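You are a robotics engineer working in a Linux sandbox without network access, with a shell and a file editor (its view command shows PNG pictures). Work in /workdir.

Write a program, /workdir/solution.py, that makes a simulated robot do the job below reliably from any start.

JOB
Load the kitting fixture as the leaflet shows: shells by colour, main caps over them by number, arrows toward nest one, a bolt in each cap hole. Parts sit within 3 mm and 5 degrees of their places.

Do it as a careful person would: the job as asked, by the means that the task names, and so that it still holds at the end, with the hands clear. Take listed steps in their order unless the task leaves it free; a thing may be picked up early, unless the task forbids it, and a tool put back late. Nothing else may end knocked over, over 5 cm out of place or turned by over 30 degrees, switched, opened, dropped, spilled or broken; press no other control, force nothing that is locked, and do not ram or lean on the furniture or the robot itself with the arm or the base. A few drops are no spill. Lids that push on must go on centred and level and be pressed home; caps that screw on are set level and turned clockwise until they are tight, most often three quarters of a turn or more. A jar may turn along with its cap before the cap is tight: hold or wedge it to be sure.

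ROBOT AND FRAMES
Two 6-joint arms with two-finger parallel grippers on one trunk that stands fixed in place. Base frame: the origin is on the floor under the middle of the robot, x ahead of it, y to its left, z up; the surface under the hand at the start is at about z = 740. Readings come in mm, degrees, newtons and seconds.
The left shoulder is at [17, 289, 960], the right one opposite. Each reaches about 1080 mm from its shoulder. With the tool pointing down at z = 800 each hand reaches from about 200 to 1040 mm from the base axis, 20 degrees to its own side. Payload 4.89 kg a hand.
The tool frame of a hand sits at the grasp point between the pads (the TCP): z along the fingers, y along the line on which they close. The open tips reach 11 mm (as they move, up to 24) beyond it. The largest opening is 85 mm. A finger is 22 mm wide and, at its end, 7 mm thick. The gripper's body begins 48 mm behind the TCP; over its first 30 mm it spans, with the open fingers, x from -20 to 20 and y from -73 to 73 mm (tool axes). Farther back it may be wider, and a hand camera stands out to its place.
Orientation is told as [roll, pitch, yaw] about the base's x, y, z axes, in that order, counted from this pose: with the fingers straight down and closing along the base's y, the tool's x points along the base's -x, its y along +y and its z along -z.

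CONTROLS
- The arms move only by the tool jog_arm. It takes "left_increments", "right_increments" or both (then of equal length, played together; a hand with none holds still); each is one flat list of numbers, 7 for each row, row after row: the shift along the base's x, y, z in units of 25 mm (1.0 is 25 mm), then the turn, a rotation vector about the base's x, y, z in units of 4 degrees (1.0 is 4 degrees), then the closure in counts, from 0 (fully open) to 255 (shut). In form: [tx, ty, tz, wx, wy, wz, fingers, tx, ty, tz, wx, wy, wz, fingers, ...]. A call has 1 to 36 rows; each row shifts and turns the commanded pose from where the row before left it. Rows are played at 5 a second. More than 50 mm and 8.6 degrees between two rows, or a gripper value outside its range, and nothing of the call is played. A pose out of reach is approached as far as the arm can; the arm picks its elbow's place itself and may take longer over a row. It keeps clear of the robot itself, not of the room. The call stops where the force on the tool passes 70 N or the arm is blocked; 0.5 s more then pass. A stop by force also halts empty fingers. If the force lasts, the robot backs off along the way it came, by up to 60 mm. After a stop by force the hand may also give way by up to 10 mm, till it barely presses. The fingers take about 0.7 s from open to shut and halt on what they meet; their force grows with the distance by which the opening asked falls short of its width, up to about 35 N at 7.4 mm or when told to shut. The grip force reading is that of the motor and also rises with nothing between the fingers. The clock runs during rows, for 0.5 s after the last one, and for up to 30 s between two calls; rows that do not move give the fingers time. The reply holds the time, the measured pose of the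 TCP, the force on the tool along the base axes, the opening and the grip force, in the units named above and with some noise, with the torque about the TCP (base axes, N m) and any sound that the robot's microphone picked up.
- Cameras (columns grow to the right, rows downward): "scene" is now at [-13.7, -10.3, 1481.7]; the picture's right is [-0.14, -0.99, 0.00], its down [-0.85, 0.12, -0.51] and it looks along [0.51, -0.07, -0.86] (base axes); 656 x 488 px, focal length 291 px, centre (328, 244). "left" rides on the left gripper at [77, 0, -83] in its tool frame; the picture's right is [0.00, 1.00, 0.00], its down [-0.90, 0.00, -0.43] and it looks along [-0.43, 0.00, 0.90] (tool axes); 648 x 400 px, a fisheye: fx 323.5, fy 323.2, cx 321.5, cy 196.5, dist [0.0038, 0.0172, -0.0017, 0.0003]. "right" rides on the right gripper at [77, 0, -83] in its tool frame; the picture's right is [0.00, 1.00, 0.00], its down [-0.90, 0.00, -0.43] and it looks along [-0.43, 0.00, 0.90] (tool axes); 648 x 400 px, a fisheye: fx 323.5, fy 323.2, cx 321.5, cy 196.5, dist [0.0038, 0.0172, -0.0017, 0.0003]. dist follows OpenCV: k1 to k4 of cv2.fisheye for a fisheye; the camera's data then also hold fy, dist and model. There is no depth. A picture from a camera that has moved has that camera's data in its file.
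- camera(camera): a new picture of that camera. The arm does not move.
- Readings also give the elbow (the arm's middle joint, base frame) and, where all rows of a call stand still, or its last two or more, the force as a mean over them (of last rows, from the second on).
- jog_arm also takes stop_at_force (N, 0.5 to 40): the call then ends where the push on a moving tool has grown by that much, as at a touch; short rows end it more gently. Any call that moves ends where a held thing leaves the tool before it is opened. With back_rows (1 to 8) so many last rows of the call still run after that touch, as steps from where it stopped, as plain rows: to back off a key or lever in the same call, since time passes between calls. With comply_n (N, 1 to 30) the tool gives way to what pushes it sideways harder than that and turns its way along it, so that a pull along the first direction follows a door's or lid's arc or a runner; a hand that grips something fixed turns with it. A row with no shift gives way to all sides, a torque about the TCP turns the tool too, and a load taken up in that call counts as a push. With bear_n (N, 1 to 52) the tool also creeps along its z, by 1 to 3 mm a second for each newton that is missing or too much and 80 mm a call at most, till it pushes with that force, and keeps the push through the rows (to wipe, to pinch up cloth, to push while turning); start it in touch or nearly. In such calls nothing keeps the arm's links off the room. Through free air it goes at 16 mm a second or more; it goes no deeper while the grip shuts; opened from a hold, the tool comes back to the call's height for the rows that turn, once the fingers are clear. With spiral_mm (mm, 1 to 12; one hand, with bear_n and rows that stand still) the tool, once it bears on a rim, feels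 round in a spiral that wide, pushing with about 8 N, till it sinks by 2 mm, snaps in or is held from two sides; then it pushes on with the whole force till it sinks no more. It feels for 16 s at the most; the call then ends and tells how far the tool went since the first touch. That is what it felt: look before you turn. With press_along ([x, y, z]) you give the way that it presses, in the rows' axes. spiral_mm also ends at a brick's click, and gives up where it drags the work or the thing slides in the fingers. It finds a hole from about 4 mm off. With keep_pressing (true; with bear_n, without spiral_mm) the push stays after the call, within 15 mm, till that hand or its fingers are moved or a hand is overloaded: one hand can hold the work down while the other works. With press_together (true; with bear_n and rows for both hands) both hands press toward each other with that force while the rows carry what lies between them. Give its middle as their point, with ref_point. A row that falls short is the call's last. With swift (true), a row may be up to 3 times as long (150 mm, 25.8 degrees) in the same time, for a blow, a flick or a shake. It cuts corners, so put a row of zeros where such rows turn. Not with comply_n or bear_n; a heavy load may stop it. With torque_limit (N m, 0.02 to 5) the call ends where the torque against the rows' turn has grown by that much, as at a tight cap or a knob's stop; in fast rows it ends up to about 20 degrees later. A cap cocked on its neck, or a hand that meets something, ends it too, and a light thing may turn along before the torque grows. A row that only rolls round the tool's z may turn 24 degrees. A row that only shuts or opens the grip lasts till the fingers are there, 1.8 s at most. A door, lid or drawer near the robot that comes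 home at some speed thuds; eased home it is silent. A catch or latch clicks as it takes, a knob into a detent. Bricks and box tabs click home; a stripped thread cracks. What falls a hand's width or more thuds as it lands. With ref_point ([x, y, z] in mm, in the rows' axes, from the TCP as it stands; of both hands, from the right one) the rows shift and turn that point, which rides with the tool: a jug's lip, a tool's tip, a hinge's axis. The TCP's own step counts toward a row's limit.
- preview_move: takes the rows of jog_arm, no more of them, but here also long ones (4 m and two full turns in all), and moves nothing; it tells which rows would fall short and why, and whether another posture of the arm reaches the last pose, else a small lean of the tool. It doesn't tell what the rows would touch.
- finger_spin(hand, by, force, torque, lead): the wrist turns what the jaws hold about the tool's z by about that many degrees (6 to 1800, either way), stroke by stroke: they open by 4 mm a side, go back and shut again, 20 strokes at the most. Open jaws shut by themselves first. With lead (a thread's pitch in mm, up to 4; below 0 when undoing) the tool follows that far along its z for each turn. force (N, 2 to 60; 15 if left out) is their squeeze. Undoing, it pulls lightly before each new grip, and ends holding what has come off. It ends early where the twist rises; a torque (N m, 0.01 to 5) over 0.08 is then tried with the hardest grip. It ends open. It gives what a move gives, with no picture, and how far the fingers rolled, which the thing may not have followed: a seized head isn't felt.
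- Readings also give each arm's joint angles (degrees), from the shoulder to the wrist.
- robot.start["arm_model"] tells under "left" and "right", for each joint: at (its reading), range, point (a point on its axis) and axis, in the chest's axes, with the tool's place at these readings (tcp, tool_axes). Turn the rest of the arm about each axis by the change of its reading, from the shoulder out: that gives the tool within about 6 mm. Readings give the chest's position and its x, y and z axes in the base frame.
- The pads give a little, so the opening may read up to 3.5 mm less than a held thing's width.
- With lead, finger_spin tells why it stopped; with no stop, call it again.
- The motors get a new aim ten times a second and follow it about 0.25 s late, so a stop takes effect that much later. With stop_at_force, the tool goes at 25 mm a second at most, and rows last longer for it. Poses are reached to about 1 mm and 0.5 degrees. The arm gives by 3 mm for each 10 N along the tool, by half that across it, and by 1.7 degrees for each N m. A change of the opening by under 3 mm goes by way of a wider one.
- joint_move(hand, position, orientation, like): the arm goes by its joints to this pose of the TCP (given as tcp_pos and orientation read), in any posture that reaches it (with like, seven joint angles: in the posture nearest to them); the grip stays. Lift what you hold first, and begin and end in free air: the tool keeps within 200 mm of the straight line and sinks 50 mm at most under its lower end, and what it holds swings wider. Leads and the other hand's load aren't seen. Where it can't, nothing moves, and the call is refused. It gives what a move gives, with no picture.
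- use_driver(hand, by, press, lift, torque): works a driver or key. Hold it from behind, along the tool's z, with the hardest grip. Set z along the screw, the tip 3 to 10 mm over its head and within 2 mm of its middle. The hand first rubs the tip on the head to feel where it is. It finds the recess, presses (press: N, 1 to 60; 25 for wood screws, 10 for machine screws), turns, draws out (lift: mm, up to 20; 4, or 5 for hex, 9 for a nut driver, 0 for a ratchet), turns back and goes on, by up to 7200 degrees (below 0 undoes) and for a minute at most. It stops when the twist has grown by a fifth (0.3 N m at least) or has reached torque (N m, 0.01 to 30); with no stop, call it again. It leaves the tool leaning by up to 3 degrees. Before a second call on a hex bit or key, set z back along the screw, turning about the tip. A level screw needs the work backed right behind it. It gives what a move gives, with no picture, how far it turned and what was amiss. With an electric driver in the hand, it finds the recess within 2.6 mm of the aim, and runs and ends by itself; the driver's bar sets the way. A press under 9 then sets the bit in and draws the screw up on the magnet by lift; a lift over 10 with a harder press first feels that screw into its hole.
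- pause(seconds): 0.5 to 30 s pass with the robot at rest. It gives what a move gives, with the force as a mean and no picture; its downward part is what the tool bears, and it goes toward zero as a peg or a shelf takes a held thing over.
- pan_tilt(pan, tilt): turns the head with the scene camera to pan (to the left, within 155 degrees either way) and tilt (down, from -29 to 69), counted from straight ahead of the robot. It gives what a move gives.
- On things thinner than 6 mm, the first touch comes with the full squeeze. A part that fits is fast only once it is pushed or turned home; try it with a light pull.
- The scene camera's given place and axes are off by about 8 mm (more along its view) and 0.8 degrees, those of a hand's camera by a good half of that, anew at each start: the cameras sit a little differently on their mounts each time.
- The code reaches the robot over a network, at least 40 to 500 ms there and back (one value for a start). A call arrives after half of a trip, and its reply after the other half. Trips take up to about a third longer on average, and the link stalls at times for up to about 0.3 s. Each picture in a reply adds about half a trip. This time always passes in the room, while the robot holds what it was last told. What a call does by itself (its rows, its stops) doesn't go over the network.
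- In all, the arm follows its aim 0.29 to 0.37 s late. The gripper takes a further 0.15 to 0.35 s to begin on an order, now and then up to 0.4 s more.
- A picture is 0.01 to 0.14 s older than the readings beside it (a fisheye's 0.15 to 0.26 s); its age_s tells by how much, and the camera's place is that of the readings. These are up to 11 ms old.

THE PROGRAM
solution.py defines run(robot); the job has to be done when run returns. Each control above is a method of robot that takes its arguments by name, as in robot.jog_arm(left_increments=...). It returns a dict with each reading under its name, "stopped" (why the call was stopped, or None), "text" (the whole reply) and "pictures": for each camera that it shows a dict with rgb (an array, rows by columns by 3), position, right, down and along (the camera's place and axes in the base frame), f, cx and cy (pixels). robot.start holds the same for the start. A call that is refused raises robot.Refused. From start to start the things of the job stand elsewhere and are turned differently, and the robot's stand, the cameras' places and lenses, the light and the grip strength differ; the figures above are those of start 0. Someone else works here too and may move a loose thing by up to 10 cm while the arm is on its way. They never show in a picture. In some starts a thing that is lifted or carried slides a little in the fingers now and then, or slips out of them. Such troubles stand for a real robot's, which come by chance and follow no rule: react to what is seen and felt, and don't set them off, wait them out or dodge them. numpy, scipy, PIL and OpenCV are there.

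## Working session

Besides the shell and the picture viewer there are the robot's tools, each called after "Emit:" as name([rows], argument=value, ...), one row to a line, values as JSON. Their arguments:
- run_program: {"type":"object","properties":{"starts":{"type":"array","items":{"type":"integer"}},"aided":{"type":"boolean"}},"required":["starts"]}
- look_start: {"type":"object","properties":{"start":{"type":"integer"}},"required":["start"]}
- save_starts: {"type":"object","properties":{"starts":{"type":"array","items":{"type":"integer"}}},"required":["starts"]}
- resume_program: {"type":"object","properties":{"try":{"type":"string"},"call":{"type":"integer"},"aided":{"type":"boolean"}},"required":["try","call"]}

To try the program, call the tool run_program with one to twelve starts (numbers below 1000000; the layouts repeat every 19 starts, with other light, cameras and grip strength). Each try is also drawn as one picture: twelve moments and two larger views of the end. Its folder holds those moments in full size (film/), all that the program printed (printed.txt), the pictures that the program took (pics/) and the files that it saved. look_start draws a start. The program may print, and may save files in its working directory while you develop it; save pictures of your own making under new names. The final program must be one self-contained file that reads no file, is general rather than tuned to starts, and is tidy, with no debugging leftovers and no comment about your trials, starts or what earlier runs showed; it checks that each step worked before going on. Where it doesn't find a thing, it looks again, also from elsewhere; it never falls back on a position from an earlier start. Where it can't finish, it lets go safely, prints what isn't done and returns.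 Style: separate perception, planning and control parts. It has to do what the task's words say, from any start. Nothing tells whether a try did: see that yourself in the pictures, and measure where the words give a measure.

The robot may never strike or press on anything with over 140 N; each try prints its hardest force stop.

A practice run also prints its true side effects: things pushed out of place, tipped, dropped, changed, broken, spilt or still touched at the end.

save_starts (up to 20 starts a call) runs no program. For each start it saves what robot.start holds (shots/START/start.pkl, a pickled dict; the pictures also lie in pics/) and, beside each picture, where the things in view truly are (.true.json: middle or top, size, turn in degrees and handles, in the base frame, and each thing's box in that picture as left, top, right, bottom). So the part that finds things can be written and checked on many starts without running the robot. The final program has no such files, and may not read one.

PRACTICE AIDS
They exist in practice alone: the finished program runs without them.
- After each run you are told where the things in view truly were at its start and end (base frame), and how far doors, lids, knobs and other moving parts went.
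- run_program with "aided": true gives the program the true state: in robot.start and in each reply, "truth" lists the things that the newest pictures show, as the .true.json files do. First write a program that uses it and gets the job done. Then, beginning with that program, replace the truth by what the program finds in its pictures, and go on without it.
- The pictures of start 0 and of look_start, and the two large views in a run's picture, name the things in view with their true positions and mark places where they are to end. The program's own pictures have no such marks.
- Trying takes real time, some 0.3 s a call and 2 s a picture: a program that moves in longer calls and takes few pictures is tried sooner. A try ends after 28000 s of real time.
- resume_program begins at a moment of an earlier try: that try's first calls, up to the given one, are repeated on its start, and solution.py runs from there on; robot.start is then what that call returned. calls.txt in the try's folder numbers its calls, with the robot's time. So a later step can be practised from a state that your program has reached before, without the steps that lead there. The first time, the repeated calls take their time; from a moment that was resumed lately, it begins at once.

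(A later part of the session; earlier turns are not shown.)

```bash
cd /workdir; cat src/p0_head.py src/p1_models.py
```

```text
"""Load the main-cap kitting fixture: five shells by colour, five caps by number, ten bolts.

The file has five parts: geometry, models, perception, planning and control; the job at its
end ties them together. Lengths are in mm, angles in degrees, forces in N. A pose is a 4 x 4
matrix, in the base frame unless it is said otherwise.
"""
from contextlib import suppress
from functools import cache, cached_property
from itertools import cycle, islice, product

import cv2
import numpy as np
from numpy.lib.stride_tricks import sliding_window_view
from scipy.ndimage import gaussian_filter1d
from scipy.optimize import linear_sum_assignment
from scipy.sparse.csgraph import dijkstra
from scipy.spatial import cKDTree
from scipy.spatial.transform import Rotation

# ======================================================================================
# Geometry
# ======================================================================================

X, Y, Z = np.eye(3)
FINGERS_DOWN = np.diag([-1.0, 1.0, -1.0])


def unit(vectors):
    return vectors / (np.linalg.norm(vectors, axis=-1, keepdims=True) + 1e-12)


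def turn(rotation_vectors):
    """Rotation matrices from rotation vectors in degrees."""
    vectors = np.asarray(rotation_vectors, float)
    return Rotation.from_rotvec(vectors.reshape(-1, 3), degrees=True).as_matrix().reshape(vectors.shape + (3,))


def turn_of(axes):
    """Rotation vectors in degrees from rotation matrices."""
    return Rotation.from_matrix(axes).as_rotvec(degrees=True)


def swing(start, end):
    """The smallest rotation that takes one direction to another."""
    axis = np.cross(start, end)
    angle = np.degrees(np.arctan2(np.linalg.norm(axis), start @ end))
    if np.linalg.norm(axis) < 1e-6:
        axis = np.cross(start, np.eye(3)[np.argmin(np.abs(start))])
    return turn(unit(axis) * angle)


def frame(place=(0, 0, 0), axes=np.eye(3)):
    """A pose, or a stack of poses, from places and axes."""
    place, axes = np.asarray(place, float), np.asarray(axes, float)
    pose = np.zeros(np.broadcast_shapes(place.shape[:-1], axes.shape[:-2]) + (4, 4))
    pose[..., :3, :3], pose[..., :3, 3], pose[..., 3, 3] = axes, place, 1
    return pose


def nudge(six):
    """The pose given by a shift and a rotation vector."""
    return frame(six[..., :3], turn(six[..., 3:]))


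def shifted(pose, by):
    return frame(pose[..., :3, 3] + by, pose[..., :3, :3])


def inverse(pose):
    return np.linalg.inv(pose)


def apply(pose, points):
    """Points of a frame, told in its parent frame; a stack of poses gives a stack of results."""
    place = pose[:3, 3] if pose.ndim == 2 else pose[..., None, :3, 3]
    return points @ np.swapaxes(pose[..., :3, :3], -1, -2) + place


def apart(first, second):
    """Distance and angle between two poses."""
    step = inverse(first) @ second
    return np.linalg.norm(step[:3, 3]), np.linalg.norm(turn_of(step[:3, :3]))


def angle_to(direction, other):
    return np.degrees(np.arccos(np.clip(direction @ other, -1, 1)))


def heading(direction):
    return np.degrees(np.arctan2(direction[..., 1], direction[..., 0]))


def wrapped(angle):
    return (angle + 180) % 360 - 180


def arc(radius, start, end, corners):
    angles = np.radians(np.linspace(start, end, corners))
    return radius * np.c_[np.cos(angles), np.sin(angles)]


def ring(radius, corners):
    return arc(radius, 0, 360, corners + 1)[:-1]


def rectangle(left, right, low, high):
    return np.array([(left, low), (right, low), (right, high), (left, high)], float)


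# ======================================================================================
# Models: what the things measure and look like
# ======================================================================================

RED, GREEN, BLUE, YELLOW, TINTED, WHITE, BEIGE, BLACK, GREY, METAL, MIRROR, BENCH, DARK, ANY = range(14)
COLOUR_NAMES = {RED: "red", GREEN: "green", BLUE: "blue", YELLOW: "yellow"}

BENCH_Z = 740.0
PLATE_TOP = 14.0
NEST_FLOOR = 34.0
NEST_Y = (186.0, 93.0, 0.0, -93.0, -186.0)
HOLE_X = 43.0
HOLE_TOP = 48.8
CROWN_TOP = 59.2
RACK_FLOOR = 8.0
RACK_TOP = 43.0
RACK_HOLES = [(x, y) for y in (27.5, -27.5) for x in (-110, -55, 0, 55, 110)]
ON_EDGE = frame(axes=np.array([X, Z, -Y]).T)


class Face:
    """A flat polygon, counter-clockwise from outside.

    For each side, `beyond` holds the normal of the next face where that has the same look, so
    that the side shows only in outline; None marks a side that always shows.
    """

    def __init__(self, corners, look, beyond=None):
        self.corners, self.look = corners, look
        self.following = np.roll(corners, -1, axis=0)
        self.normal = unit(np.cross(corners, self.following).sum(0))
        self.beyond = [-self.normal if n is None else n for n in beyond or [None] * len(corners)]

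    def area_samples(self, step):
        along = unit(self.following[0] - self.corners[0])
        basis = np.array([along, np.cross(self.normal, along)])
        flat = (self.corners - self.corners[0]) @ basis.T
        low, size = flat.min(0), np.ptp(flat, axis=0)
        counts = np.ceil(size / step).astype(int)
        grid = low + (np.indices(counts).reshape(2, -1).T + 0.5) * size / counts
        inside = np.zeros(len(grid), bool)
        for (u0, v0), (u1, v1) in zip(flat, np.roll(flat, -1, axis=0)):
            if v0 != v1:
                crossing = u0 + (grid[:, 1] - v0) * (u1 - u0) / (v1 - v0)
                inside ^= ((v0 > grid[:, 1]) != (v1 > grid[:, 1])) & (grid[:, 0] < crossing)
        points = self.corners[0] + grid[inside] @ basis
        return np.c_[points, np.tile([*self.normal, np.prod(size / counts), self.look], (len(points), 1))]

    def outline(self, step):
        """The corners with points between them, for a lens that bends straight lines."""
        counts = np.ceil(np.linalg.norm(self.following - self.corners, axis=1) / step).astype(int)
        return np.vstack([np.linspace(*side, endpoint=False) for side in zip(self.corners, self.following, counts)])

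    def edge_samples(self, step):
        rows = []
        for start, end, beyond in zip(self.corners, self.following, self.beyond):
            length = np.linalg.norm(end - start)
            count = int(np.ceil(length / step))
            points = start + np.outer((np.arange(count) + 0.5) / count, end - start)
            shared = [*unit(end - start), *self.normal, *beyond, length / count, self.look]
            rows.append(np.c_[points, np.tile(shared, (count, 1))])
        return np.vstack(rows)


def sticker(outline, look, pose):
    """One face in the x-y plane of a pose."""
    return [Face(apply(pose, np.c_[outline, np.zeros(len(outline))]), look)]


def prism(outline, low, high, look, pose=frame(), wall_looks=None, ends=(True, True)):
    """The faces of a counter-clockwise outline drawn out along the z of a pose."""
    count = len(outline)
    looks = wall_looks or [look] * count
    bottom, top = (apply(pose, np.c_[outline, np.full(count, z)]) for z in (low, high))
    up = pose[:3, 2]
    sides = np.roll(bottom, -1, axis=0) - bottom
    walls = unit(np.cross(sides, up))
    faces = []
    for i in range(count):
        before, after = i - 1, (i + 1) % count
        beyond = [-up if looks[i] == look else None, None, up if looks[i] == look else None, None]
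        for slot, other, bend in ((1, after, sides[after] @ walls[i]), (3, before, sides[i] @ walls[before])):
            if looks[other] == looks[i]:
                beyond[slot] = walls[other] if bend < 0 else walls[i]
        faces.append(Face(np.array([bottom[i], bottom[after], top[after], top[i]]), looks[i], beyond))
    if ends[0]:
        faces.append(Face(bottom[::-1], look, list(np.roll(walls[::-1], -1, axis=0))))
    if ends[1]:
        faces.append(Face(top, look, list(walls)))
    return faces


def block(left, right, near, far, low, high, look):
    return prism(rectangle(left, right, near, far), low, high, look)


def rounded(left, right, near, far, radius):
    centres = rectangle(left + radius, right - radius, near + radius, far - radius)
    return np.vstack([centre + arc(radius, 180 + 90 * i, 270 + 90 * i, 3) for i, centre in enumerate(centres)])


class Shape:
    """A rigid thing, sampled into points on its faces and points on its edges.

    Its poses leave open by which of the `spins` it is turned about its z.
    """

    def __init__(self, body, stickers=(), step=2.0, spins=(0,)):
        self.spins = frame(axes=turn(np.outer(spins, Z)))
        area = np.vstack([face.area_samples(step) for face in body])
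        marked = np.zeros(len(area), bool)
        if stickers:
            marks = np.vstack([face.area_samples(step) for face in stickers])
            area = area[cKDTree(marks[:, :3]).query(area[:, :3])[0] > 0.9 * step]
            marked = np.r_[np.zeros(len(area), bool), np.ones(len(marks), bool)]
            area = np.vstack([area, marks])
        self.points, self.normals, self.areas = area[:, :3], area[:, 3:6], area[:, 6]
        self.looks = area[:, 7].astype(int)
        self.telling = np.where(marked | (self.looks < TINTED), 3.0, 1.0)
        self.faces = [*body, *stickers]
        outlines = [face.outline(12) for face in self.faces]
        self.outlines, self.starts = np.vstack(outlines), np.cumsum([0, *map(len, outlines)])
        self.planes = np.array([(*face.normal, -face.normal @ face.corners[0]) for face in self.faces])
        edges = np.vstack([face.edge_samples(step) for face in self.faces])
        self.edge_points, self.edge_ways, self.edge_normals, self.edge_beyond = np.split(edges[:, :12], 4, axis=1)
        self.edge_lengths, self.edge_looks = edges[:, 12], edges[:, 13].astype(int)
        corners = np.vstack([face.corners for face in body])
        self.corners = np.unique(corners.round(2), axis=0)
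        self.middle = (corners.min(0) + corners.max(0)) / 2
        self.radius = np.linalg.norm(corners - self.middle, axis=1).max()
        outline = np.unique(self.edge_points.round(1), axis=0)
        self.solid = np.vstack([self.points, outline])

    def probes(self, count):
        """Evenly drawn indices of face points, and the weight that each stands for."""
        total = np.cumsum(self.areas * self.telling)
        jitter = np.random.default_rng(count).random(count)
        return np.searchsorted(total, (np.arange(count) + jitter) / count * total[-1]), total[-1] / count


def shell_shape(colour):
    """Origin on the axis of the arch, x along its chord, z toward its crown."""
    outside = np.vstack([arc(26.5, 0, 33, 4)[:-1], arc(26.5, 33, 147, 13), arc(26.5, 147, 180, 4)[1:]])
    outline = np.vstack([outside, arc(24, 180, 0, 13)])
    looks = [colour if 3 <= i < 15 else MIRROR for i in range(len(outline))]
    return Shape(prism(outline, -9.5, 9.5, METAL, ON_EDGE, looks), step=1.5)


def on_crown(angle, radius):
    """A pose on a cap's crown, with z along the outward normal."""
    return frame(axes=turn(angle * Y)) @ frame(radius * Z)


# The numbers on a cap, two on its crown and one on each flank; each reads upward along its x.
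CAP_LABELS = [on_crown(side * 13.7, CROWN_TOP + 0.2) for side in (-1, 1)] + [
    frame((0, side * 10.45, 45.7), np.array([Z, side * X, side * Y]).T) for side in (-1, 1)]
CAP_ARROW = np.array([(-2.2, -10), (2.2, -10), (2.2, -1.3), (7, -1.3), (0, 9.7), (-7, -1.3), (-2.2, -1.3)])


def cap_shape():
    """Origin in the middle of the parting face, x through the holes, y along the arrow."""
    outline = np.vstack([arc(58.8, 57.6, 122.4, 9), arc(31.6, 179, 1, 13)])
    bridge = prism(outline, -10.05, 10.05, GREY, ON_EDGE, [METAL] * 8 + [GREY] * 14)
    rim = prism(np.vstack([arc(33.6, 0, 180, 13), arc(27.05, 180, 0, 13)]), -12, 12, METAL, ON_EDGE)
    body = bridge[:8] + bridge[-2:] + rim[2:10] + rim[12:]
    stickers = sticker(CAP_ARROW, YELLOW, frame(CROWN_TOP * Z))
    for side, top, flank in zip((-1, 1), CAP_LABELS[:2], CAP_LABELS[2:]):
        boss = frame(side * HOLE_X * X)
        walls = prism(rounded(-12.9, 12.9, -12, 12, 4.3), 0, 46.7, METAL, boss, [GREY] * 12)
        body += [face for face in walls if face.normal[0] * side > -0.9]
        body += sticker(ring(11.2, 16), METAL, shifted(boss, HOLE_TOP * Z))
        stickers += sticker(ring(5.6, 12), BLACK, shifted(boss, HOLE_TOP * Z))
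        stickers += sticker(rectangle(-5.9, 5.9, -7.35, 7.35), WHITE, top)
        stickers += sticker(rectangle(-7.55, 7.55, -9.15, 9.15), WHITE, flank)
    return Shape(body, stickers)


def bolt_shape():
    """Origin at the tip, z toward the head."""
    thread = prism(ring(4.65, 12), 1, 30, DARK)
    shank = prism(ring(4.35, 12), 30, 80.9, BLACK, ends=(False, False))
    flange = prism(ring(10.2, 18), 80.9, 83.2, BLACK)
    head = prism(ring(8.4, 6), 83.2, 92.5, DARK, ends=(False, True))
    return Shape(thread + shank + flange + head, step=1.5, spins=range(0, 60, 10))


PATCH_PLACES = [np.array([-85, y - 15, PLATE_TOP + 1]) for y in NEST_Y]
LABEL_PLACES = [np.array([-85, y + 15, PLATE_TOP + 1]) for y in NEST_Y]
FIELD = rectangle(-11, 11, -13, 13)


def patches_shape(colours):
    return Shape([sticker(FIELD, colour, frame(place))[0] for colour, place in zip(colours, PATCH_PLACES)])


def fixture_shape(colours):
    """Origin on the bench under the middle nest, x along the nests, y toward nest one."""
    body = prism(rounded(-100, 90, -246, 246, 8), 0, PLATE_TOP, BEIGE, ends=(False, True))
    stickers = []
    for y, colour, patch, label in zip(NEST_Y, colours, PATCH_PLACES, LABEL_PLACES):
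        body += block(-68, 68, y - 28, y + 28, PLATE_TOP, NEST_FLOOR, BLACK)
        body += prism(arc(24, 0, 180, 11), -8.3, 8.3, METAL, frame((0, y, NEST_FLOOR)) @ ON_EDGE)
        for way in (-1, 1):
            body += block(*sorted((way * 57, way * 66)), y - 22, y + 22, NEST_FLOOR, NEST_FLOOR + 14, METAL)
            for side in (-1, 1):
                cheek = sorted((y + side * 12.5, y + side * 22))
                body += block(*sorted((way * 38, way * 57)), *cheek, NEST_FLOOR, NEST_FLOOR + 14, METAL)
                lug = sorted((y + side * 12.3, y + side * 15))
                body += block(*sorted((way * 20, way * 26)), *lug, NEST_FLOOR, NEST_FLOOR + 6, METAL)
        stickers += sticker(FIELD, colour, frame(patch)) + sticker(FIELD, WHITE, frame(label))
    shape = Shape(body, stickers)
    beside = np.abs(shape.points[:, 1, None] - np.array(NEST_Y)).min(1) > 28
    covered = ~beside & (np.abs(shape.points[:, 0]) < 68) & (np.abs(shape.points[:, 2] - PLATE_TOP) < 0.1)
    shape.areas[covered] = 0
    return shape


def rack_shape():
    """Origin on the bench under its middle, x along its rows."""
    foot = prism(rounded(-150, 150, -52, 52, 8), 0, RACK_FLOOR, BEIGE, ends=(False, True))
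    holes = [sticker(ring(5.5, 12), BLACK, frame((x, y, RACK_TOP + 0.1)))[0] for x, y in RACK_HOLES]
    shape = Shape(foot + prism(rectangle(-128, 128, -44, 44), RACK_FLOOR, RACK_TOP, BLUE, ends=(False, True)), holes)
    under = (np.abs(shape.points[:, :2]) < (128, 44)).all(1) & (shape.looks == BEIGE)
    shape.areas[under] = 0
    return shape


def leaflet_shape():
    """The leaning board on its stand. Origin in the middle of its foot, x toward its back."""
    outline = np.array([(0, 0), (195, 0), (156, 264), (152, 264)], float)
    return Shape(prism(outline, -212, 212, WHITE, ON_EDGE), step=3.0)


def finger_reach(gap):
    """How far the finger tips stand beyond the TCP at an opening."""
    return np.interp(gap, (20, 35, 52, 85), (24.2, 23.0, 20.6, 11.0))


@cache
def gripper_shape(gap):
    """The fingers and palm at an opening, as the hand's own camera sees them; in the tool frame."""
    tip, inner = finger_reach(gap), gap / 2
    body = block(-20, 20, -36, 36, -80, -50, ANY)
    for way in (90, 270):
        side = frame(axes=turn(way * Z)) @ ON_EDGE
        backing = [(inner + 7, tip - 44), (inner + 14, tip - 44), (inner + 14, tip - 11), (inner + 7, tip - 4)]
        elbow = min(inner + 50, 75)
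        knuckle = [(inner + 2, tip - 46), (14, -50), (14, -72), (elbow, -72), (elbow, -60),
                   (inner + 32, tip - 42), (inner + 14, tip - 35), (inner + 3, tip - 37.5)]
        body += prism(rectangle(inner, inner + 7, tip - 37.5, tip), -11, 11, ANY, side)
        body += prism(np.array(backing), -8, 8, ANY, side) + prism(np.array(knuckle), -11, 11, ANY, side)
        body += prism(np.array([(12, -72), (inner + 16, tip - 52), (inner + 1, tip - 42), (6, -60)]), -19, 19, ANY, side)
    return Shape(body, step=20)


def box_points(left, right, near, far, low, high, step):
    """Points on the surface of a box."""
    sides = [np.linspace(a, b, int(np.ceil((b - a) / step)) + 1) for a, b in ((left, right), (near, far), (low, high))]
    points = np.stack(np.meshgrid(*sides), -1).reshape(-1, 3)
    return points[np.isclose(points, (left, near, low)).any(1) | np.isclose(points, (right, far, high)).any(1)]


HAND_BOXES = [(-42, 42, -42, 42, -190, -78), (42, 94, -28, 28, -130, -72), (-54, -42, -20, 20, -150, -76),
              (-60, 60, -60, 60, -300, -190)]
HAND_POINTS = np.vstack([box_points(*box, 16) for box in HAND_BOXES])


@cache
def hand_points(*gaps):
    """Points on the whole hand, with its fingers at each of the openings; in the tool frame."""
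    points = [HAND_POINTS]
    for gap in gaps:
        tip, inner = finger_reach(gap), gap / 2
        finger = np.vstack([box_points(-11, 11, inner, inner + 7, tip - 36, tip, 6),
                            box_points(-8, 8, inner + 7, inner + 14, tip - 40, tip - 7, 8),
                            box_points(-18, 18, inner + 2, inner + 33, -60, tip - 41, 12),
                            box_points(-20, 20, 0, min(inner + 56, 75), -100, -58, 16)])
        points += [finger, finger * (1, -1, 1)]
    return np.vstack(points)


class Kind:
    """What all parts of one kind share.

    stages: the ways to lie on the bench, each one turn of the hand farther from upright than the
    one before; spins: turns about z that change nothing; entry: how far over its seat it is still
    free; may_fall: how far over its seat, and over the bench, it may be let go; push: the force
    that is enough to bring it home; play: how far it is apt to shift and turn between the pads,
    along and about the tool's axes.
    """

    def __init__(self, stages, spins, entry, may_fall, push, play):
        self.stages = [turn(np.array(stage)) for stage in stages]
        self.rests, self.spins = np.concatenate(self.stages), frame(axes=turn(np.outer(spins, Z)))
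        self.entry, self.may_fall, self.push, self.play = entry, may_fall, push, np.array(play)


SHELL = Kind([[0 * X], [90 * X, -90 * X], [180 * X]], (0, 180), 14, (0, 14), 6, (3, 0.4, 3, 0.7, 8, 0.7))
CAP = Kind([[0 * X], [90 * Y, -90 * Y], [90 * X, -90 * X, 168 * Y, -168 * Y]], (0,), 19, (0, 3), 12,
           (3, 0.4, 3, 0.7, 8, 0.7))
BOLT = Kind([[86.3 * Y]], range(0, 360, 30), HOLE_TOP + 5, (22, 4), 6, (3, 0.4, 3, 5, 12, 5))


class Part:
    """A loose thing. Its label is a shell's colour or a cap's number; its pose is None while it is
    lost or in a hand, and `last_seen` is where it was. `laid_at` lists where it has been put down,
    `misses` the poses from which the hand has worked on it in vain since it was last held."""

    def __init__(self, kind, shape, label=None):
        self.kind, self.shape, self.label = kind, shape, label
        self.pose = self.last_seen = None
        self.attempts, self.laid_at, self.misses = 0, [], []
        self.in_the_way = False

    def __str__(self):
        if self.kind is SHELL:
            return f"{COLOUR_NAMES[self.label]} shell"
        return f"cap {self.label}" if self.kind is CAP else "bolt"

    @property
    def lies_flat(self):
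        return abs(apply(self.pose, self.shape.corners)[:, 2].min() - BENCH_Z) < 0.001

    def was_missed_from(self, tool):
        return any(distance < 12 and angle < 20 for distance, angle in (apart(tool, old) for old in self.misses))

    def lose(self, near=None):
        self.last_seen, self.pose = apply(self.pose, self.shape.middle) if near is None else near, None


class Terrain:
    """The height of whatever stands on the bench, on a grid."""

    CELL, CORNER, SIZE = 2.0, (0.0, -960.0), (600, 960)

    def __init__(self, heights):
        self.heights, self.grown = heights, {0: heights}

    @classmethod
    def cells(cls, points):
        return tuple(np.clip((points[..., i] - cls.CORNER[i]) / cls.CELL, 0, cls.SIZE[i] - 1).astype(np.int16)
                     for i in (0, 1))

    @classmethod
    def places(cls):
        return (np.moveaxis(np.indices(cls.SIZE), 0, -1) + 0.5) * cls.CELL + cls.CORNER

    def with_things(self, things):
        heights = self.heights.copy()
        for shape, pose, _ in things:
            points = apply(pose, shape.solid)
            np.maximum.at(heights, self.cells(points), points[:, 2].astype(np.float32))
        return Terrain(cv2.morphologyEx(heights, cv2.MORPH_CLOSE, np.ones((3, 3), np.uint8)))

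    def at(self, points, margin=0):
        """The greatest height within a margin of each point, or the least for a margin below zero."""
        if margin not in self.grown:
            disc = cv2.getStructuringElement(cv2.MORPH_ELLIPSE, (2 * round(abs(margin) / self.CELL) + 1,) * 2)
            self.grown[margin] = (cv2.dilate if margin > 0 else cv2.erode)(self.heights, disc)
        return self.grown[margin][self.cells(points)]

    def clearance(self, poses, points, margin):
        """How far a body could sink at each pose before it touches."""
        if poses.ndim == 3 and len(poses) > 200:
            return np.concatenate([self.clearance(some, points, margin) for some in np.array_split(poses, 2)])
        placed = apply(poses.astype(np.float32), points.astype(np.float32))
        return (placed[..., 2] - self.at(placed, margin)).min(-1)

    def share_in_sight(self, eye, points):
        """The share of some points that can be seen from a place."""
        rays = points + np.arange(8, 130, 3)[:, None, None] * unit(eye - points)
        return np.mean((rays[..., 2] > self.at(rays) - 2).all(0))


class World:
    """What is known of the bench: the fixed things, the parts, and where the parts belong."""

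    WORK_DEPTH = 380

    def __init__(self):
        self.fixed = {}
        self.parts, self.colours, self.digits = [], [], []
        self.inland = np.full(Terrain.SIZE, np.inf, np.float32)
        self.ground = Terrain(np.full(Terrain.SIZE, BENCH_Z, np.float32))

    @property
    def fixture(self):
        return self.fixed["fixture"][1]

    def set_bench(self, corners):
        """Keep the bench's outline; behind the work area stand stock and the back wall."""
        mask = np.zeros(Terrain.SIZE, np.uint8)
        cv2.fillConvexPoly(mask, np.int32(Terrain.cells(corners)).T[:, ::-1].copy(), 1)
        behind = (Terrain.places() - self.fixture[:2, 3]) @ self.fixture[:2, 0] - self.WORK_DEPTH
        mask[behind > 0] = 0
        self.inland = cv2.distanceTransform(mask, cv2.DIST_L2, 3) * Terrain.CELL
        heights = BENCH_Z + 140 * (behind > 0) + 900 * (behind > 110)
        self.ground = Terrain(heights.astype(np.float32)).with_things(self.fixed.values())

    def from_edge(self, points):
        """How far points lie inside the bench's outline."""
        return self.inland[Terrain.cells(points)]

    def loose(self, without=None):
        return [(p.shape, p.pose, None) for p in self.parts if p is not without and p.pose is not None]

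    def things(self, without=None):
        return [*self.fixed.values(), *self.loose(without)]

    def terrain(self, without=None):
        return self.ground.with_things(self.loose(without))

    def of_kind(self, kind):
        return [part for part in self.parts if part.kind is kind]

    def nest(self, index):
        return self.fixture @ frame((0, NEST_Y[index], NEST_FLOOR))

    def holes(self):
        """The seats of the bolts in the caps that are in place, the far row first."""
        caps = sorted((cap for cap in self.of_kind(CAP) if self.is_seated(cap)), key=lambda cap: cap.label)
        mouths = [apply(cap.pose, (x, 0, HOLE_TOP)) for x in (HOLE_X, -HOLE_X) for cap in caps]
        return [frame((x, y, BENCH_Z + NEST_FLOOR), self.fixture[:3, :3]) for x, y, _ in mouths]

    def in_nest(self, index):
        parts = [part for part in self.parts if part.pose is not None]
        return [part for part in parts if np.all(np.abs((inverse(self.nest(index)) @ part.pose)[:2, 3]) < (60, 30))]

    def is_over_fixture(self, point):
        return np.all(np.abs(apply(inverse(self.fixture), point)[:2]) < (100, 250))

    def rack_holes(self):
        return [self.fixed["rack"][1] @ frame((x, y, RACK_FLOOR)) for x, y in RACK_HOLES]

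    def seats(self, part):
        """All places where a part would be right."""
        if part.kind is SHELL:
            return [self.nest(i) for i, colour in enumerate(self.colours) if colour == part.label]
        if part.kind is CAP:
            return [self.nest(part.label - 1)] if part.label else []
        return self.holes()

    def ready_seats(self, part):
        """The seats that a part may go to now; a cap has to wait for the shell under it."""
        if part.kind is CAP and not any(p.kind is SHELL and self.is_seated(p) for p in self.in_nest(part.label - 1)):
            return []
        return [] if part.in_the_way else self.seats(part)

    def vacant(self, seats, part):
        others = [p.pose[:3, 3] for p in self.of_kind(part.kind) if p is not part and p.pose is not None]
        return [seat for seat in seats if all(np.linalg.norm(seat[:3, 3] - other) > 12 for other in others)]

    def seat_taken_by(self, part):
        return None if part.pose is None else next((seat for seat in self.seats(part) if sits_at(part, seat)), None)

    def is_seated(self, part):
        return self.seat_taken_by(part) is not None


def sits_at(part, seat):
    """Whether a part is in a seat, with room to spare on the 3 mm and 5 degrees that are allowed."""
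    offset = inverse(seat) @ part.pose
    if part.kind is BOLT:
        entry = apply(offset, HOLE_TOP * Z) - HOLE_TOP * Z
        return np.linalg.norm(entry) < 3.5 and angle_to(offset[:3, 2], Z) < 6
    turned = min(apart(spin, offset)[1] for spin in part.kind.spins)
    return np.linalg.norm(apply(offset, part.shape.middle) - part.shape.middle) < 2.4 and turned < 4
```

```bash
cd /workdir; cat src/p2_perception.py
```

```text
# ======================================================================================
# Perception: pictures, and fitting models to them
# ======================================================================================

# Seen from inside a face of each look, the change of (r, g, b) across its edge.
EDGE_STEP = {
    RED: (-1, 0.5, 0.5), GREEN: (1, -1, 0), BLUE: (0.7, 0.3, -1), YELLOW: (-0.5, -0.5, 0.6),
    WHITE: (-0.4, -0.4, -0.4), BEIGE: (-0.7, -0.2, -0.2), BLACK: (0.6, 0.6, 0.6),
}


def ramp(values, zero, one):
    return np.clip((values - zero) / (one - zero), 0, 1)


def colour_measures(tone):
    r, g, b = np.moveaxis(tone, -1, 0)
    return (r + g + b) / 3, (r - g) / (r + g + 0.1), ((r + g) / 2 - b) / ((r + g) / 2 + b + 0.1)


def likeness(tone, bench_redness):
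    """For each look, how well each pixel of a balanced picture suits it (0 to 1)."""
    light, redness, yellowness = colour_measures(tone)
    suits = np.ones((ANY + 1,) + light.shape, np.float32)
    suits[RED] = ramp(redness, 0.12, 0.25) * ramp(yellowness, 0.45, 0.35)
    suits[GREEN] = ramp(redness / bench_redness, 1.6, 2.3) * ramp(yellowness, -0.05, 0.03) * ramp(light, 0.12, 0.2)
    suits[BLUE] = ramp(yellowness, -0.1, -0.2) * ramp(light, 0.16, 0.24)
    suits[YELLOW] = ramp(yellowness, 0.18, 0.3) * ramp(redness, 0.22, 0.14) * ramp(redness, -0.12, -0.06)
    suits[TINTED] = suits[:TINTED].max(0)
    plain = 1 - suits[TINTED]
    greenish = ramp(redness / bench_redness, 0.3, 0.6)
    suits[BENCH] = plain * greenish * ramp(light, 0.26, 0.38)
    neutral = plain - suits[BENCH]
    suits[WHITE] = neutral * ramp(light, 0.45, 0.65)
    suits[BEIGE] = neutral * ramp(light + 2 * np.clip(yellowness, -0.05, 0.1), 0.38, 0.56)
    suits[BLACK] = plain * ramp(light, 0.34, 0.22)
    suits[DARK] = np.maximum(neutral * ramp(light, 0.66, 0.46), plain * ramp(light, 0.46, 0.36))
    lit_iron = neutral * ramp(yellowness, 0.035, 0.02) * ramp(light, 1.0, 0.75)
    suits[GREY] = np.maximum(suits[DARK], lit_iron) * ramp(light, 0.12, 0.22)
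    suits[METAL] = np.maximum(neutral, 0.8 * plain * ramp(light, 0.65, 0.45)) * ramp(light, 0.1, 0.22)
    suits[MIRROR] = np.maximum(suits[METAL], 0.95 * suits[BENCH])
    return suits.astype(np.float16)


class Camera:
    """What is learnt about a camera: how it sits on its mount, what has to be added to the places
    that its arm tells, and the colour that it gives white."""

    def __init__(self):
        self.mount, self.shift = np.zeros(6), np.zeros(3)
        self.white = self.rays = None


class View:
    """One picture with its camera, and what the known things should look like in it."""

    def __init__(self, picture, camera, grippers):
        self.camera, self.grippers = camera, grippers
        self.rgb = np.asarray(picture["rgb"], np.uint8)
        self.height, self.width = self.rgb.shape[:2]
        left, _, right = np.linalg.svd(np.array([picture[k] for k in ("right", "down", "along")], float).T)
        self.stated = frame(picture["position"], left @ right)
        self.focal = np.float32([picture["f"], picture.get("fy", picture["f"])])
        self.centre = np.float32([picture["cx"], picture["cy"]])
        self.bend = [float(k) for k in picture["dist"]] if picture.get("model") == "fisheye" else None
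        if camera.white is None:
            paleness = self.rgb.min(2)
            low, high = np.percentile(paleness, (96, 99))
            camera.white = self.rgb[(paleness >= low) & (paleness <= high)].mean(0)
        if camera.rays is None:
            camera.rays = self.rays(np.dstack(np.indices(self.rgb.shape[:2])[::-1])).astype(np.float32)
        self.balance()

    def balance(self):
        """Take out the camera's colour cast, and set the exposure by the bench."""
        smooth = cv2.GaussianBlur(self.rgb / self.camera.white.astype(np.float32), (0, 0), 0.7)
        light, redness, yellowness = colour_measures(smooth[::3, ::3])
        bench = (redness < -0.035) & (redness > -0.2) & (np.abs(yellowness) < 0.08) & (light > 0.3)
        gain, bench_redness = 1.0, -0.08
        if bench.mean() > 0.04:
            gain, bench_redness = 0.68 / float(np.median(light[bench])), float(np.median(redness[bench]))
        self.gains = np.float32(gain / self.camera.white)
        self.suits = likeness(smooth * gain, bench_redness)
        self.depth = np.full((self.height, self.width), 1e4, np.float32)
        self.explained = np.full(self.depth.shape, 0.5, np.float16)

    @cached_property
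    def creases(self):
        """For each of eight directions, how clearly an edge that runs that way passes near each pixel (0 to 255)."""
        smooth = cv2.GaussianBlur(self.rgb * self.gains, (0, 0), 0.7)
        slopes = np.array([cv2.Sobel(smooth, -1, *order, scale=3 / 8) for order in ((1, 0), (0, 1))])
        strongest = np.linalg.norm(slopes, axis=0).argmax(2)
        slopes = np.take_along_axis(slopes, strongest[None, ..., None], 3)[..., 0]
        strength, way = ramp(np.linalg.norm(slopes, axis=0), 0.03, 0.15), np.arctan2(slopes[0], -slopes[1])
        layers = (strength * ramp(np.abs(np.cos(way - k * np.pi / 8)), 0.82, 0.96) for k in range(8))
        return np.array([cv2.GaussianBlur(np.uint8(255 * layer), (0, 0), 1) for layer in layers])

    @property
    def pose(self):
        return shifted(self.stated @ nudge(self.camera.mount), self.camera.shift)

    def bent(self, angle):
        square = angle * angle
        k1, k2, k3, k4 = self.bend
        return 1 + square * (k1 + square * (k2 + square * (k3 + square * k4)))

    def pixels(self, local):
        """Where points of the camera's frame lie in the picture."""
        x, y, z = np.moveaxis(local, -1, 0)
        if self.bend is None:
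            scale = 1 / np.maximum(z, 1e-3)
        else:
            radius = np.sqrt(x * x + y * y) + 1e-6
            angle = np.minimum(np.arctan2(radius, z), 1.6)
            scale = angle * self.bent(angle) / radius
        return np.stack([x * scale, y * scale], -1) * self.focal + self.centre

    def project(self, points):
        return self.pixels(apply(inverse(self.pose), points))

    def rays(self, pixels):
        """The directions of pixels in the camera's frame."""
        flat = (pixels - self.centre) / self.focal
        if self.bend is None:
            return unit(np.concatenate([flat, np.ones_like(flat[..., :1])], -1))
        angle = seen = np.linalg.norm(flat, axis=-1, keepdims=True)
        for _ in range(5):
            angle = seen / self.bent(angle)
        return np.concatenate([unit(flat) * np.sin(angle), np.cos(angle)], -1)

    def at_height(self, rays, z):
        """Where rays come down to a height; very far off if they do not."""
        pose = self.pose
        rays = rays @ pose[:3, :3].T
        return pose[:3, 3] + rays * ((z - pose[2, 3]) / np.minimum(rays[..., 2], -1e-3))[..., None]

    def cells(self, pixels):
        """Flat pixel indices, and which of them lie inside the picture."""
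        u, v = pixels[..., 0] + 0.5, pixels[..., 1] + 0.5
        inside = (u > 2) & (u < self.width - 2) & (v > 2) & (v < self.height - 2)
        return np.where(inside, v.astype(np.int32) * self.width + u.astype(np.int32), 0), inside

    def sample(self, pixels):
        pixels = pixels.astype(np.float32)
        return self.gains * cv2.remap(self.rgb, pixels, None, cv2.INTER_LINEAR, None, cv2.BORDER_REPLICATE)

    def shows(self, points):
        """Which points lie in the picture and behind nothing that is known."""
        local = apply(inverse(self.pose), points)
        cells, inside = self.cells(self.pixels(local))
        return inside & (np.linalg.norm(local, axis=-1) < self.depth.take(cells) + 8)

    def hides(self, shape, pose, points):
        """Which of its own points a shape hides."""
        depth = np.full_like(self.depth, 1e4)
        self.draw(shape, pose, ANY, depth, np.zeros(depth.shape, np.uint8))
        local = apply(inverse(self.pose) @ pose, points)
        farthest = cv2.dilate(depth, np.ones((3, 3), np.uint8)).take(self.cells(self.pixels(local))[0])
        return np.linalg.norm(local, axis=-1) > farthest + 3

    def patch(self, pose, xs, ys):
        """The picture as it lies on the x-y plane of a pose."""
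        x, y = np.meshgrid(xs, ys, indexing="ij")
        return self.sample(self.project(apply(pose, np.stack([x, y, 0 * x], -1))))

    def draw(self, shape, pose, look, depths, looks):
        """Draw a shape's faces into pictures of depths and looks, where they are in front."""
        to_shape = inverse(pose) @ self.pose
        pixels, planes = self.project(apply(pose, shape.outlines)), shape.planes @ to_shape
        size = (self.width, self.height)
        lows = np.clip(np.minimum.reduceat(pixels, shape.starts[:-1]), 0, size).astype(int)
        highs = np.clip(np.maximum.reduceat(pixels, shape.starts[:-1]) + 2, 0, size).astype(int)
        for i in np.flatnonzero((planes[:, 3] > 0) & (highs > lows).all(1)):
            box = np.s_[lows[i, 1]:highs[i, 1], lows[i, 0]:highs[i, 0]]
            outline = np.clip(pixels[shape.starts[i]:shape.starts[i + 1]] - lows[i], -2000, 2000)
            covered = cv2.fillPoly(np.zeros(looks[box].shape, np.uint8), [np.int32(outline * 8)], 1, shift=3)
            depth = planes[i, 3] / np.maximum(self.camera.rays[box] @ -planes[i, :3].astype(np.float32), 1e-6)
            nearer = (covered > 0) & (depth < depths[box])
            depths[box][nearer] = depth[nearer]
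            looks[box][nearer] = shape.faces[i].look if look is None else look

    def expect(self, things, world):
        """Draw the known things, to tell which pixels they explain and what they hide."""
        self.depth[:] = 1e4
        on_bench = world.from_edge(self.at_height(self.camera.rays[::4, ::4], BENCH_Z)) > 6
        looks = cv2.resize(np.uint8(np.where(on_bench, BENCH, ANY)), (self.width, self.height), interpolation=0)
        for thing in [*things, *self.grippers]:
            self.draw(*thing, self.depth, looks)
        self.explained[:] = 0.3
        for look in np.flatnonzero(np.bincount(looks.ravel())):
            near = cv2.dilate(np.uint8(looks == look), np.ones((7, 7), np.uint8)) > 0
            self.explained[near] = np.maximum(self.explained[near], self.suits[look][near])


def evidence(views, shape, poses, count=400):
    """For each pose: how many more pixels the shape explains than the known things do alone,
    how many suit it, how many it covers, and how many it would if nothing hid it."""
    chosen, weight = shape.probes(count)
    points, normals = shape.points[chosen].astype(np.float32), shape.normals[chosen].astype(np.float32)
    sums = np.zeros((4, len(poses)))
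    for view in views:
        relative = (inverse(view.pose) @ poses).astype(np.float32)
        first = shape.looks[chosen] * view.depth.size
        for at in range(0, len(poses), 200):
            batch = relative[at:at + 200]
            local = apply(batch, points)
            eyes = -np.einsum("nji,nj->ni", batch[:, :3, :3], batch[:, :3, 3])
            facing = np.maximum(eyes @ normals.T - np.einsum("ij,ij->i", points, normals), 0)
            distance = np.sqrt(np.einsum("nij,nij->ni", local, local))
            cells, inside = view.cells(view.pixels(local))
            whole = facing / (distance * distance * distance)
            area = whole * (inside & (distance < view.depth.take(cells) + 8))
            suited = (area * view.suits.take(first + cells)).sum(1)
            found = [suited - (area * view.explained.take(cells)).sum(1), suited, area.sum(1), whole.sum(1)]
            sums[:, at:at + 200] += np.array(found) * weight * view.focal.prod()
    return sums


def outline_share(views, shape, poses):
    """For each pose, roughly which share of the shape's edges the pictures show."""
    points, ways, normals, beyond, lengths = (np.float32(values[::3]) for values in (
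        shape.edge_points, shape.edge_ways, shape.edge_normals, shape.edge_beyond, shape.edge_lengths))
    met, seen = np.zeros((2, len(poses)))
    for view in views:
        relative = (inverse(view.pose) @ poses).astype(np.float32)
        eyes = inverse(relative)[:, :3, 3]
        facing, behind = (eyes @ sides.T > (points * sides).sum(1) for sides in (normals, beyond))
        rows, columns = np.nonzero(facing & ~behind)
        axes = relative[rows, :3, :3]
        local = np.einsum("nij,nj->ni", axes, points[columns]) + relative[rows, :3, 3]
        pixels = view.pixels(local)
        runs = view.pixels(local + np.einsum("nij,nj->ni", axes, ways[columns])) - pixels
        cells, inside = view.cells(pixels)
        inside &= np.linalg.norm(local, axis=1) < view.depth.take(cells) + 8
        weights = inside * np.linalg.norm(runs, axis=1) * lengths[columns]
        layers = np.rint(heading(runs) / 22.5).astype(np.int32) % 8
        met += np.bincount(rows, weights * view.creases.take(layers * view.depth.size + cells), len(poses))
        seen += np.bincount(rows, weights, len(poses))
    return met / (seen + 1) / 255


def varied(shape, poses, changes, pivot=None):
    """Poses shifted along, and turned about, the axes of a pivot; without one, about the shape's middle."""
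    pivot = frame(apply(poses, shape.middle[None])[..., 0, :]) if pivot is None else pivot
    return pivot @ nudge(changes) @ inverse(pivot) @ poses


def strides(views, shape, poses, spread, pivot, scale):
    """For each pose, six changes that span the `spread`; those that show much in the pictures are scaled down."""
    moved = varied(shape, poses[:, None], np.diag(spread) / 100, pivot)
    marks = shape.points[shape.probes(12)[0]]
    slopes = np.concatenate([view.project(apply(moved, marks)) - view.project(apply(poses[:, None], marks))
                             for view in views], 2).reshape(len(poses), 6, -1)
    ways, effects, _ = np.linalg.svd(slopes, full_matrices=False)
    sizes = np.minimum(scale * effects[:, :1] / (effects + 1e-9), np.sqrt(scale) * 1.5)
    return sizes[..., None] * ways.transpose(0, 2, 1) * spread


def climb(views, shape, poses, spread, pivot=None, keep=12, rounds=10, by_edges=0, plausibility=None):
    """From many guesses, the few distinct poses that explain most, best first.

    `by_edges` is the weight of their edges beside their areas; `plausibility` rates poses from 0 to 1.
    """
    rng = np.random.default_rng(0)

    def merit(candidates, count, edge_weight=0):
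        gain, _, area, _ = evidence(views, shape, candidates, count)
        if edge_weight:
            gain += edge_weight * np.minimum(area, np.quantile(area, 0.25)) * (outline_share(views, shape, candidates) - 0.35)
        return gain if plausibility is None else np.minimum(gain, gain * plausibility(candidates))

    def best_of(candidates, merits, most):
        marks = apply(candidates, shape.middle + shape.radius * np.eye(3)[[0, 2]]).reshape(-1, 6)
        chosen, merits = [], merits.copy()
        while len(chosen) < most and np.isfinite(merits.max()):
            chosen.append(merits.argmax())
            merits[np.abs(marks - marks[chosen[-1]]).max(1) < 0.25 * shape.radius] = -np.inf
        return candidates[chosen]

    poses = poses[np.argsort(-merit(poses, 160), kind="stable")[:1200]]
    poses = best_of(poses, merit(poses, 300, by_edges), keep)
    for scale in np.geomspace(1, 0.1, rounds):
        changes = rng.normal(size=(len(poses), 40, 6)) * rng.uniform(0.3, 1, (1, 40, 1))
        changes = changes @ strides(views, shape, poses, spread, pivot, scale)
        changes[:, 0] = 0
        brood = varied(shape, poses[:, None], changes, pivot)
        merits = merit(brood.reshape(-1, 4, 4), 300 if scale > 0.3 else 700, by_edges).reshape(len(poses), -1)
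        parents = brood[np.arange(len(poses)), merits.argmax(1)]
        poses = best_of(parents, merits.max(1), max(3, int(0.75 * len(poses))))
    return poses


class Edges:
    """A shape's edges as one picture shows them, sought within `reach` pixels of a pose."""

    def __init__(self, view, shape, pose, reach, spin):
        pose = pose @ spin
        relative = inverse(view.pose) @ pose
        sight = inverse(relative)[:3, 3] - shape.edge_points
        facing, beyond = (np.einsum("ij,ij->i", sight, n) for n in (shape.edge_normals, shape.edge_beyond))
        chosen = np.flatnonzero((facing > 0) & (beyond < 0))
        chosen = chosen[view.shows(apply(pose, shape.edge_points[chosen]))]
        if len(chosen):
            chosen = chosen[~view.hides(shape, pose, shape.edge_points[chosen])]
        self.view, self.points = view, shape.edge_points[chosen]
        self.pixels, self.outward = np.zeros((2, 0, 2))
        self.lengths, self.weights = np.zeros((2, 0))
        self.support = 0
        if len(chosen):
            pixels = view.pixels(apply(relative, self.points))
            ways = view.pixels(apply(relative, self.points + shape.edge_ways[chosen])) - pixels
            self.outward = unit(ways[:, ::-1] * (-1, 1))
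            offsets, strength = self.steps(pixels, shape.edge_looks[chosen], reach)
            self.pixels = pixels + offsets[:, None] * self.outward
            self.lengths = np.minimum(np.linalg.norm(ways, axis=1) * shape.edge_lengths[chosen], 4) / 4
            self.weights = strength * self.lengths
            self.support = self.weights @ ramp(np.abs(offsets), reach, 0) / self.lengths.sum()
        self.points = apply(spin, self.points)

    def steps(self, pixels, looks, reach):
        """How far outward of each pixel the fitting change of colour lies, and how clear it is."""
        offsets = np.arange(-reach - 3, reach + 3.01, 0.5)
        profiles = self.view.sample(pixels[:, None] + offsets[:, None] * self.outward[:, None])
        slopes = gaussian_filter1d(profiles, 1.6, axis=1, order=1) * 6
        response = np.linalg.norm(slopes, axis=2) / 2
        for look in set(looks) & set(EDGE_STEP):
            response[looks == look] = slopes[looks == look] @ np.float32(EDGE_STEP[look])
        before, here, after = response[:, 5:-7], response[:, 6:-6], response[:, 7:-5]
        peaks = np.sqrt(np.maximum(here, 0)) * (here >= before) * (here > after)
        best = np.arange(len(pixels)), (peaks / (1 + (offsets[6:-6] / reach) ** 2)).argmax(1)
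        curve = np.minimum(before[best] - 2 * here[best] + after[best], -1e-6)
        between = np.clip(0.25 * (before[best] - after[best]) / curve, -0.25, 0.25)
        return offsets[6:-6][best[1]] + between, ramp(peaks[best] ** 2, 0.03, 0.15)

    def errors(self, pose):
        return np.einsum("ij,ij->i", self.view.project(apply(pose, self.points)) - self.pixels, self.outward)


def edges_of(view, shape, pose, reach):
    return max((Edges(view, shape, pose, reach, spin) for spin in shape.spins), key=lambda edges: edges.support)


def fit_edges(errors_of, values, spread, weights, tolerance):
    """Gauss-Newton steps toward the values that make edge errors small and stray little from zero
    for their `spread`. Edges that stay much farther off than `tolerance` count little."""
    for _ in range(4):
        errors = errors_of(values)
        slopes = np.array([errors_of(values + 0.01 * step) - errors for step in np.eye(len(values))]) / 0.01
        trust = weights / (1 + (errors / tolerance) ** 2) ** 2
        stiffness = np.diag(np.maximum(spread, 0.01) ** -2.0)
        values = values - np.linalg.solve((slopes * trust) @ slopes.T + stiffness,
                                          (slopes * trust) @ errors + stiffness @ values)
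    return values


def refine(views, shape, pose, spread, pivot=None, expected=None):
    """Fit a pose to the edges in the pictures; `spread` tells how far it may stray from the expected one."""
    expected = pose if expected is None else expected
    pivot = frame(apply(expected, shape.middle)) if pivot is None else pivot
    step = inverse(pivot) @ pose @ inverse(expected) @ pivot
    change = np.r_[step[:3, 3], turn_of(step[:3, :3]), 0]
    for reach in (4, 3, 2):
        edges = [edges_of(view, shape, varied(shape, expected, change[:6], pivot), reach) for view in views]

        def errors_of(values):
            guess, blur_growth = varied(shape, expected, values[:6], pivot), values[6]
            return np.concatenate([e.errors(guess) for e in edges]) + blur_growth

        weights = np.concatenate([e.weights for e in edges])
        change = fit_edges(errors_of, change, np.r_[spread, 0.3], weights, 0.7 * reach)
    return varied(shape, expected, change[:6], pivot)
```

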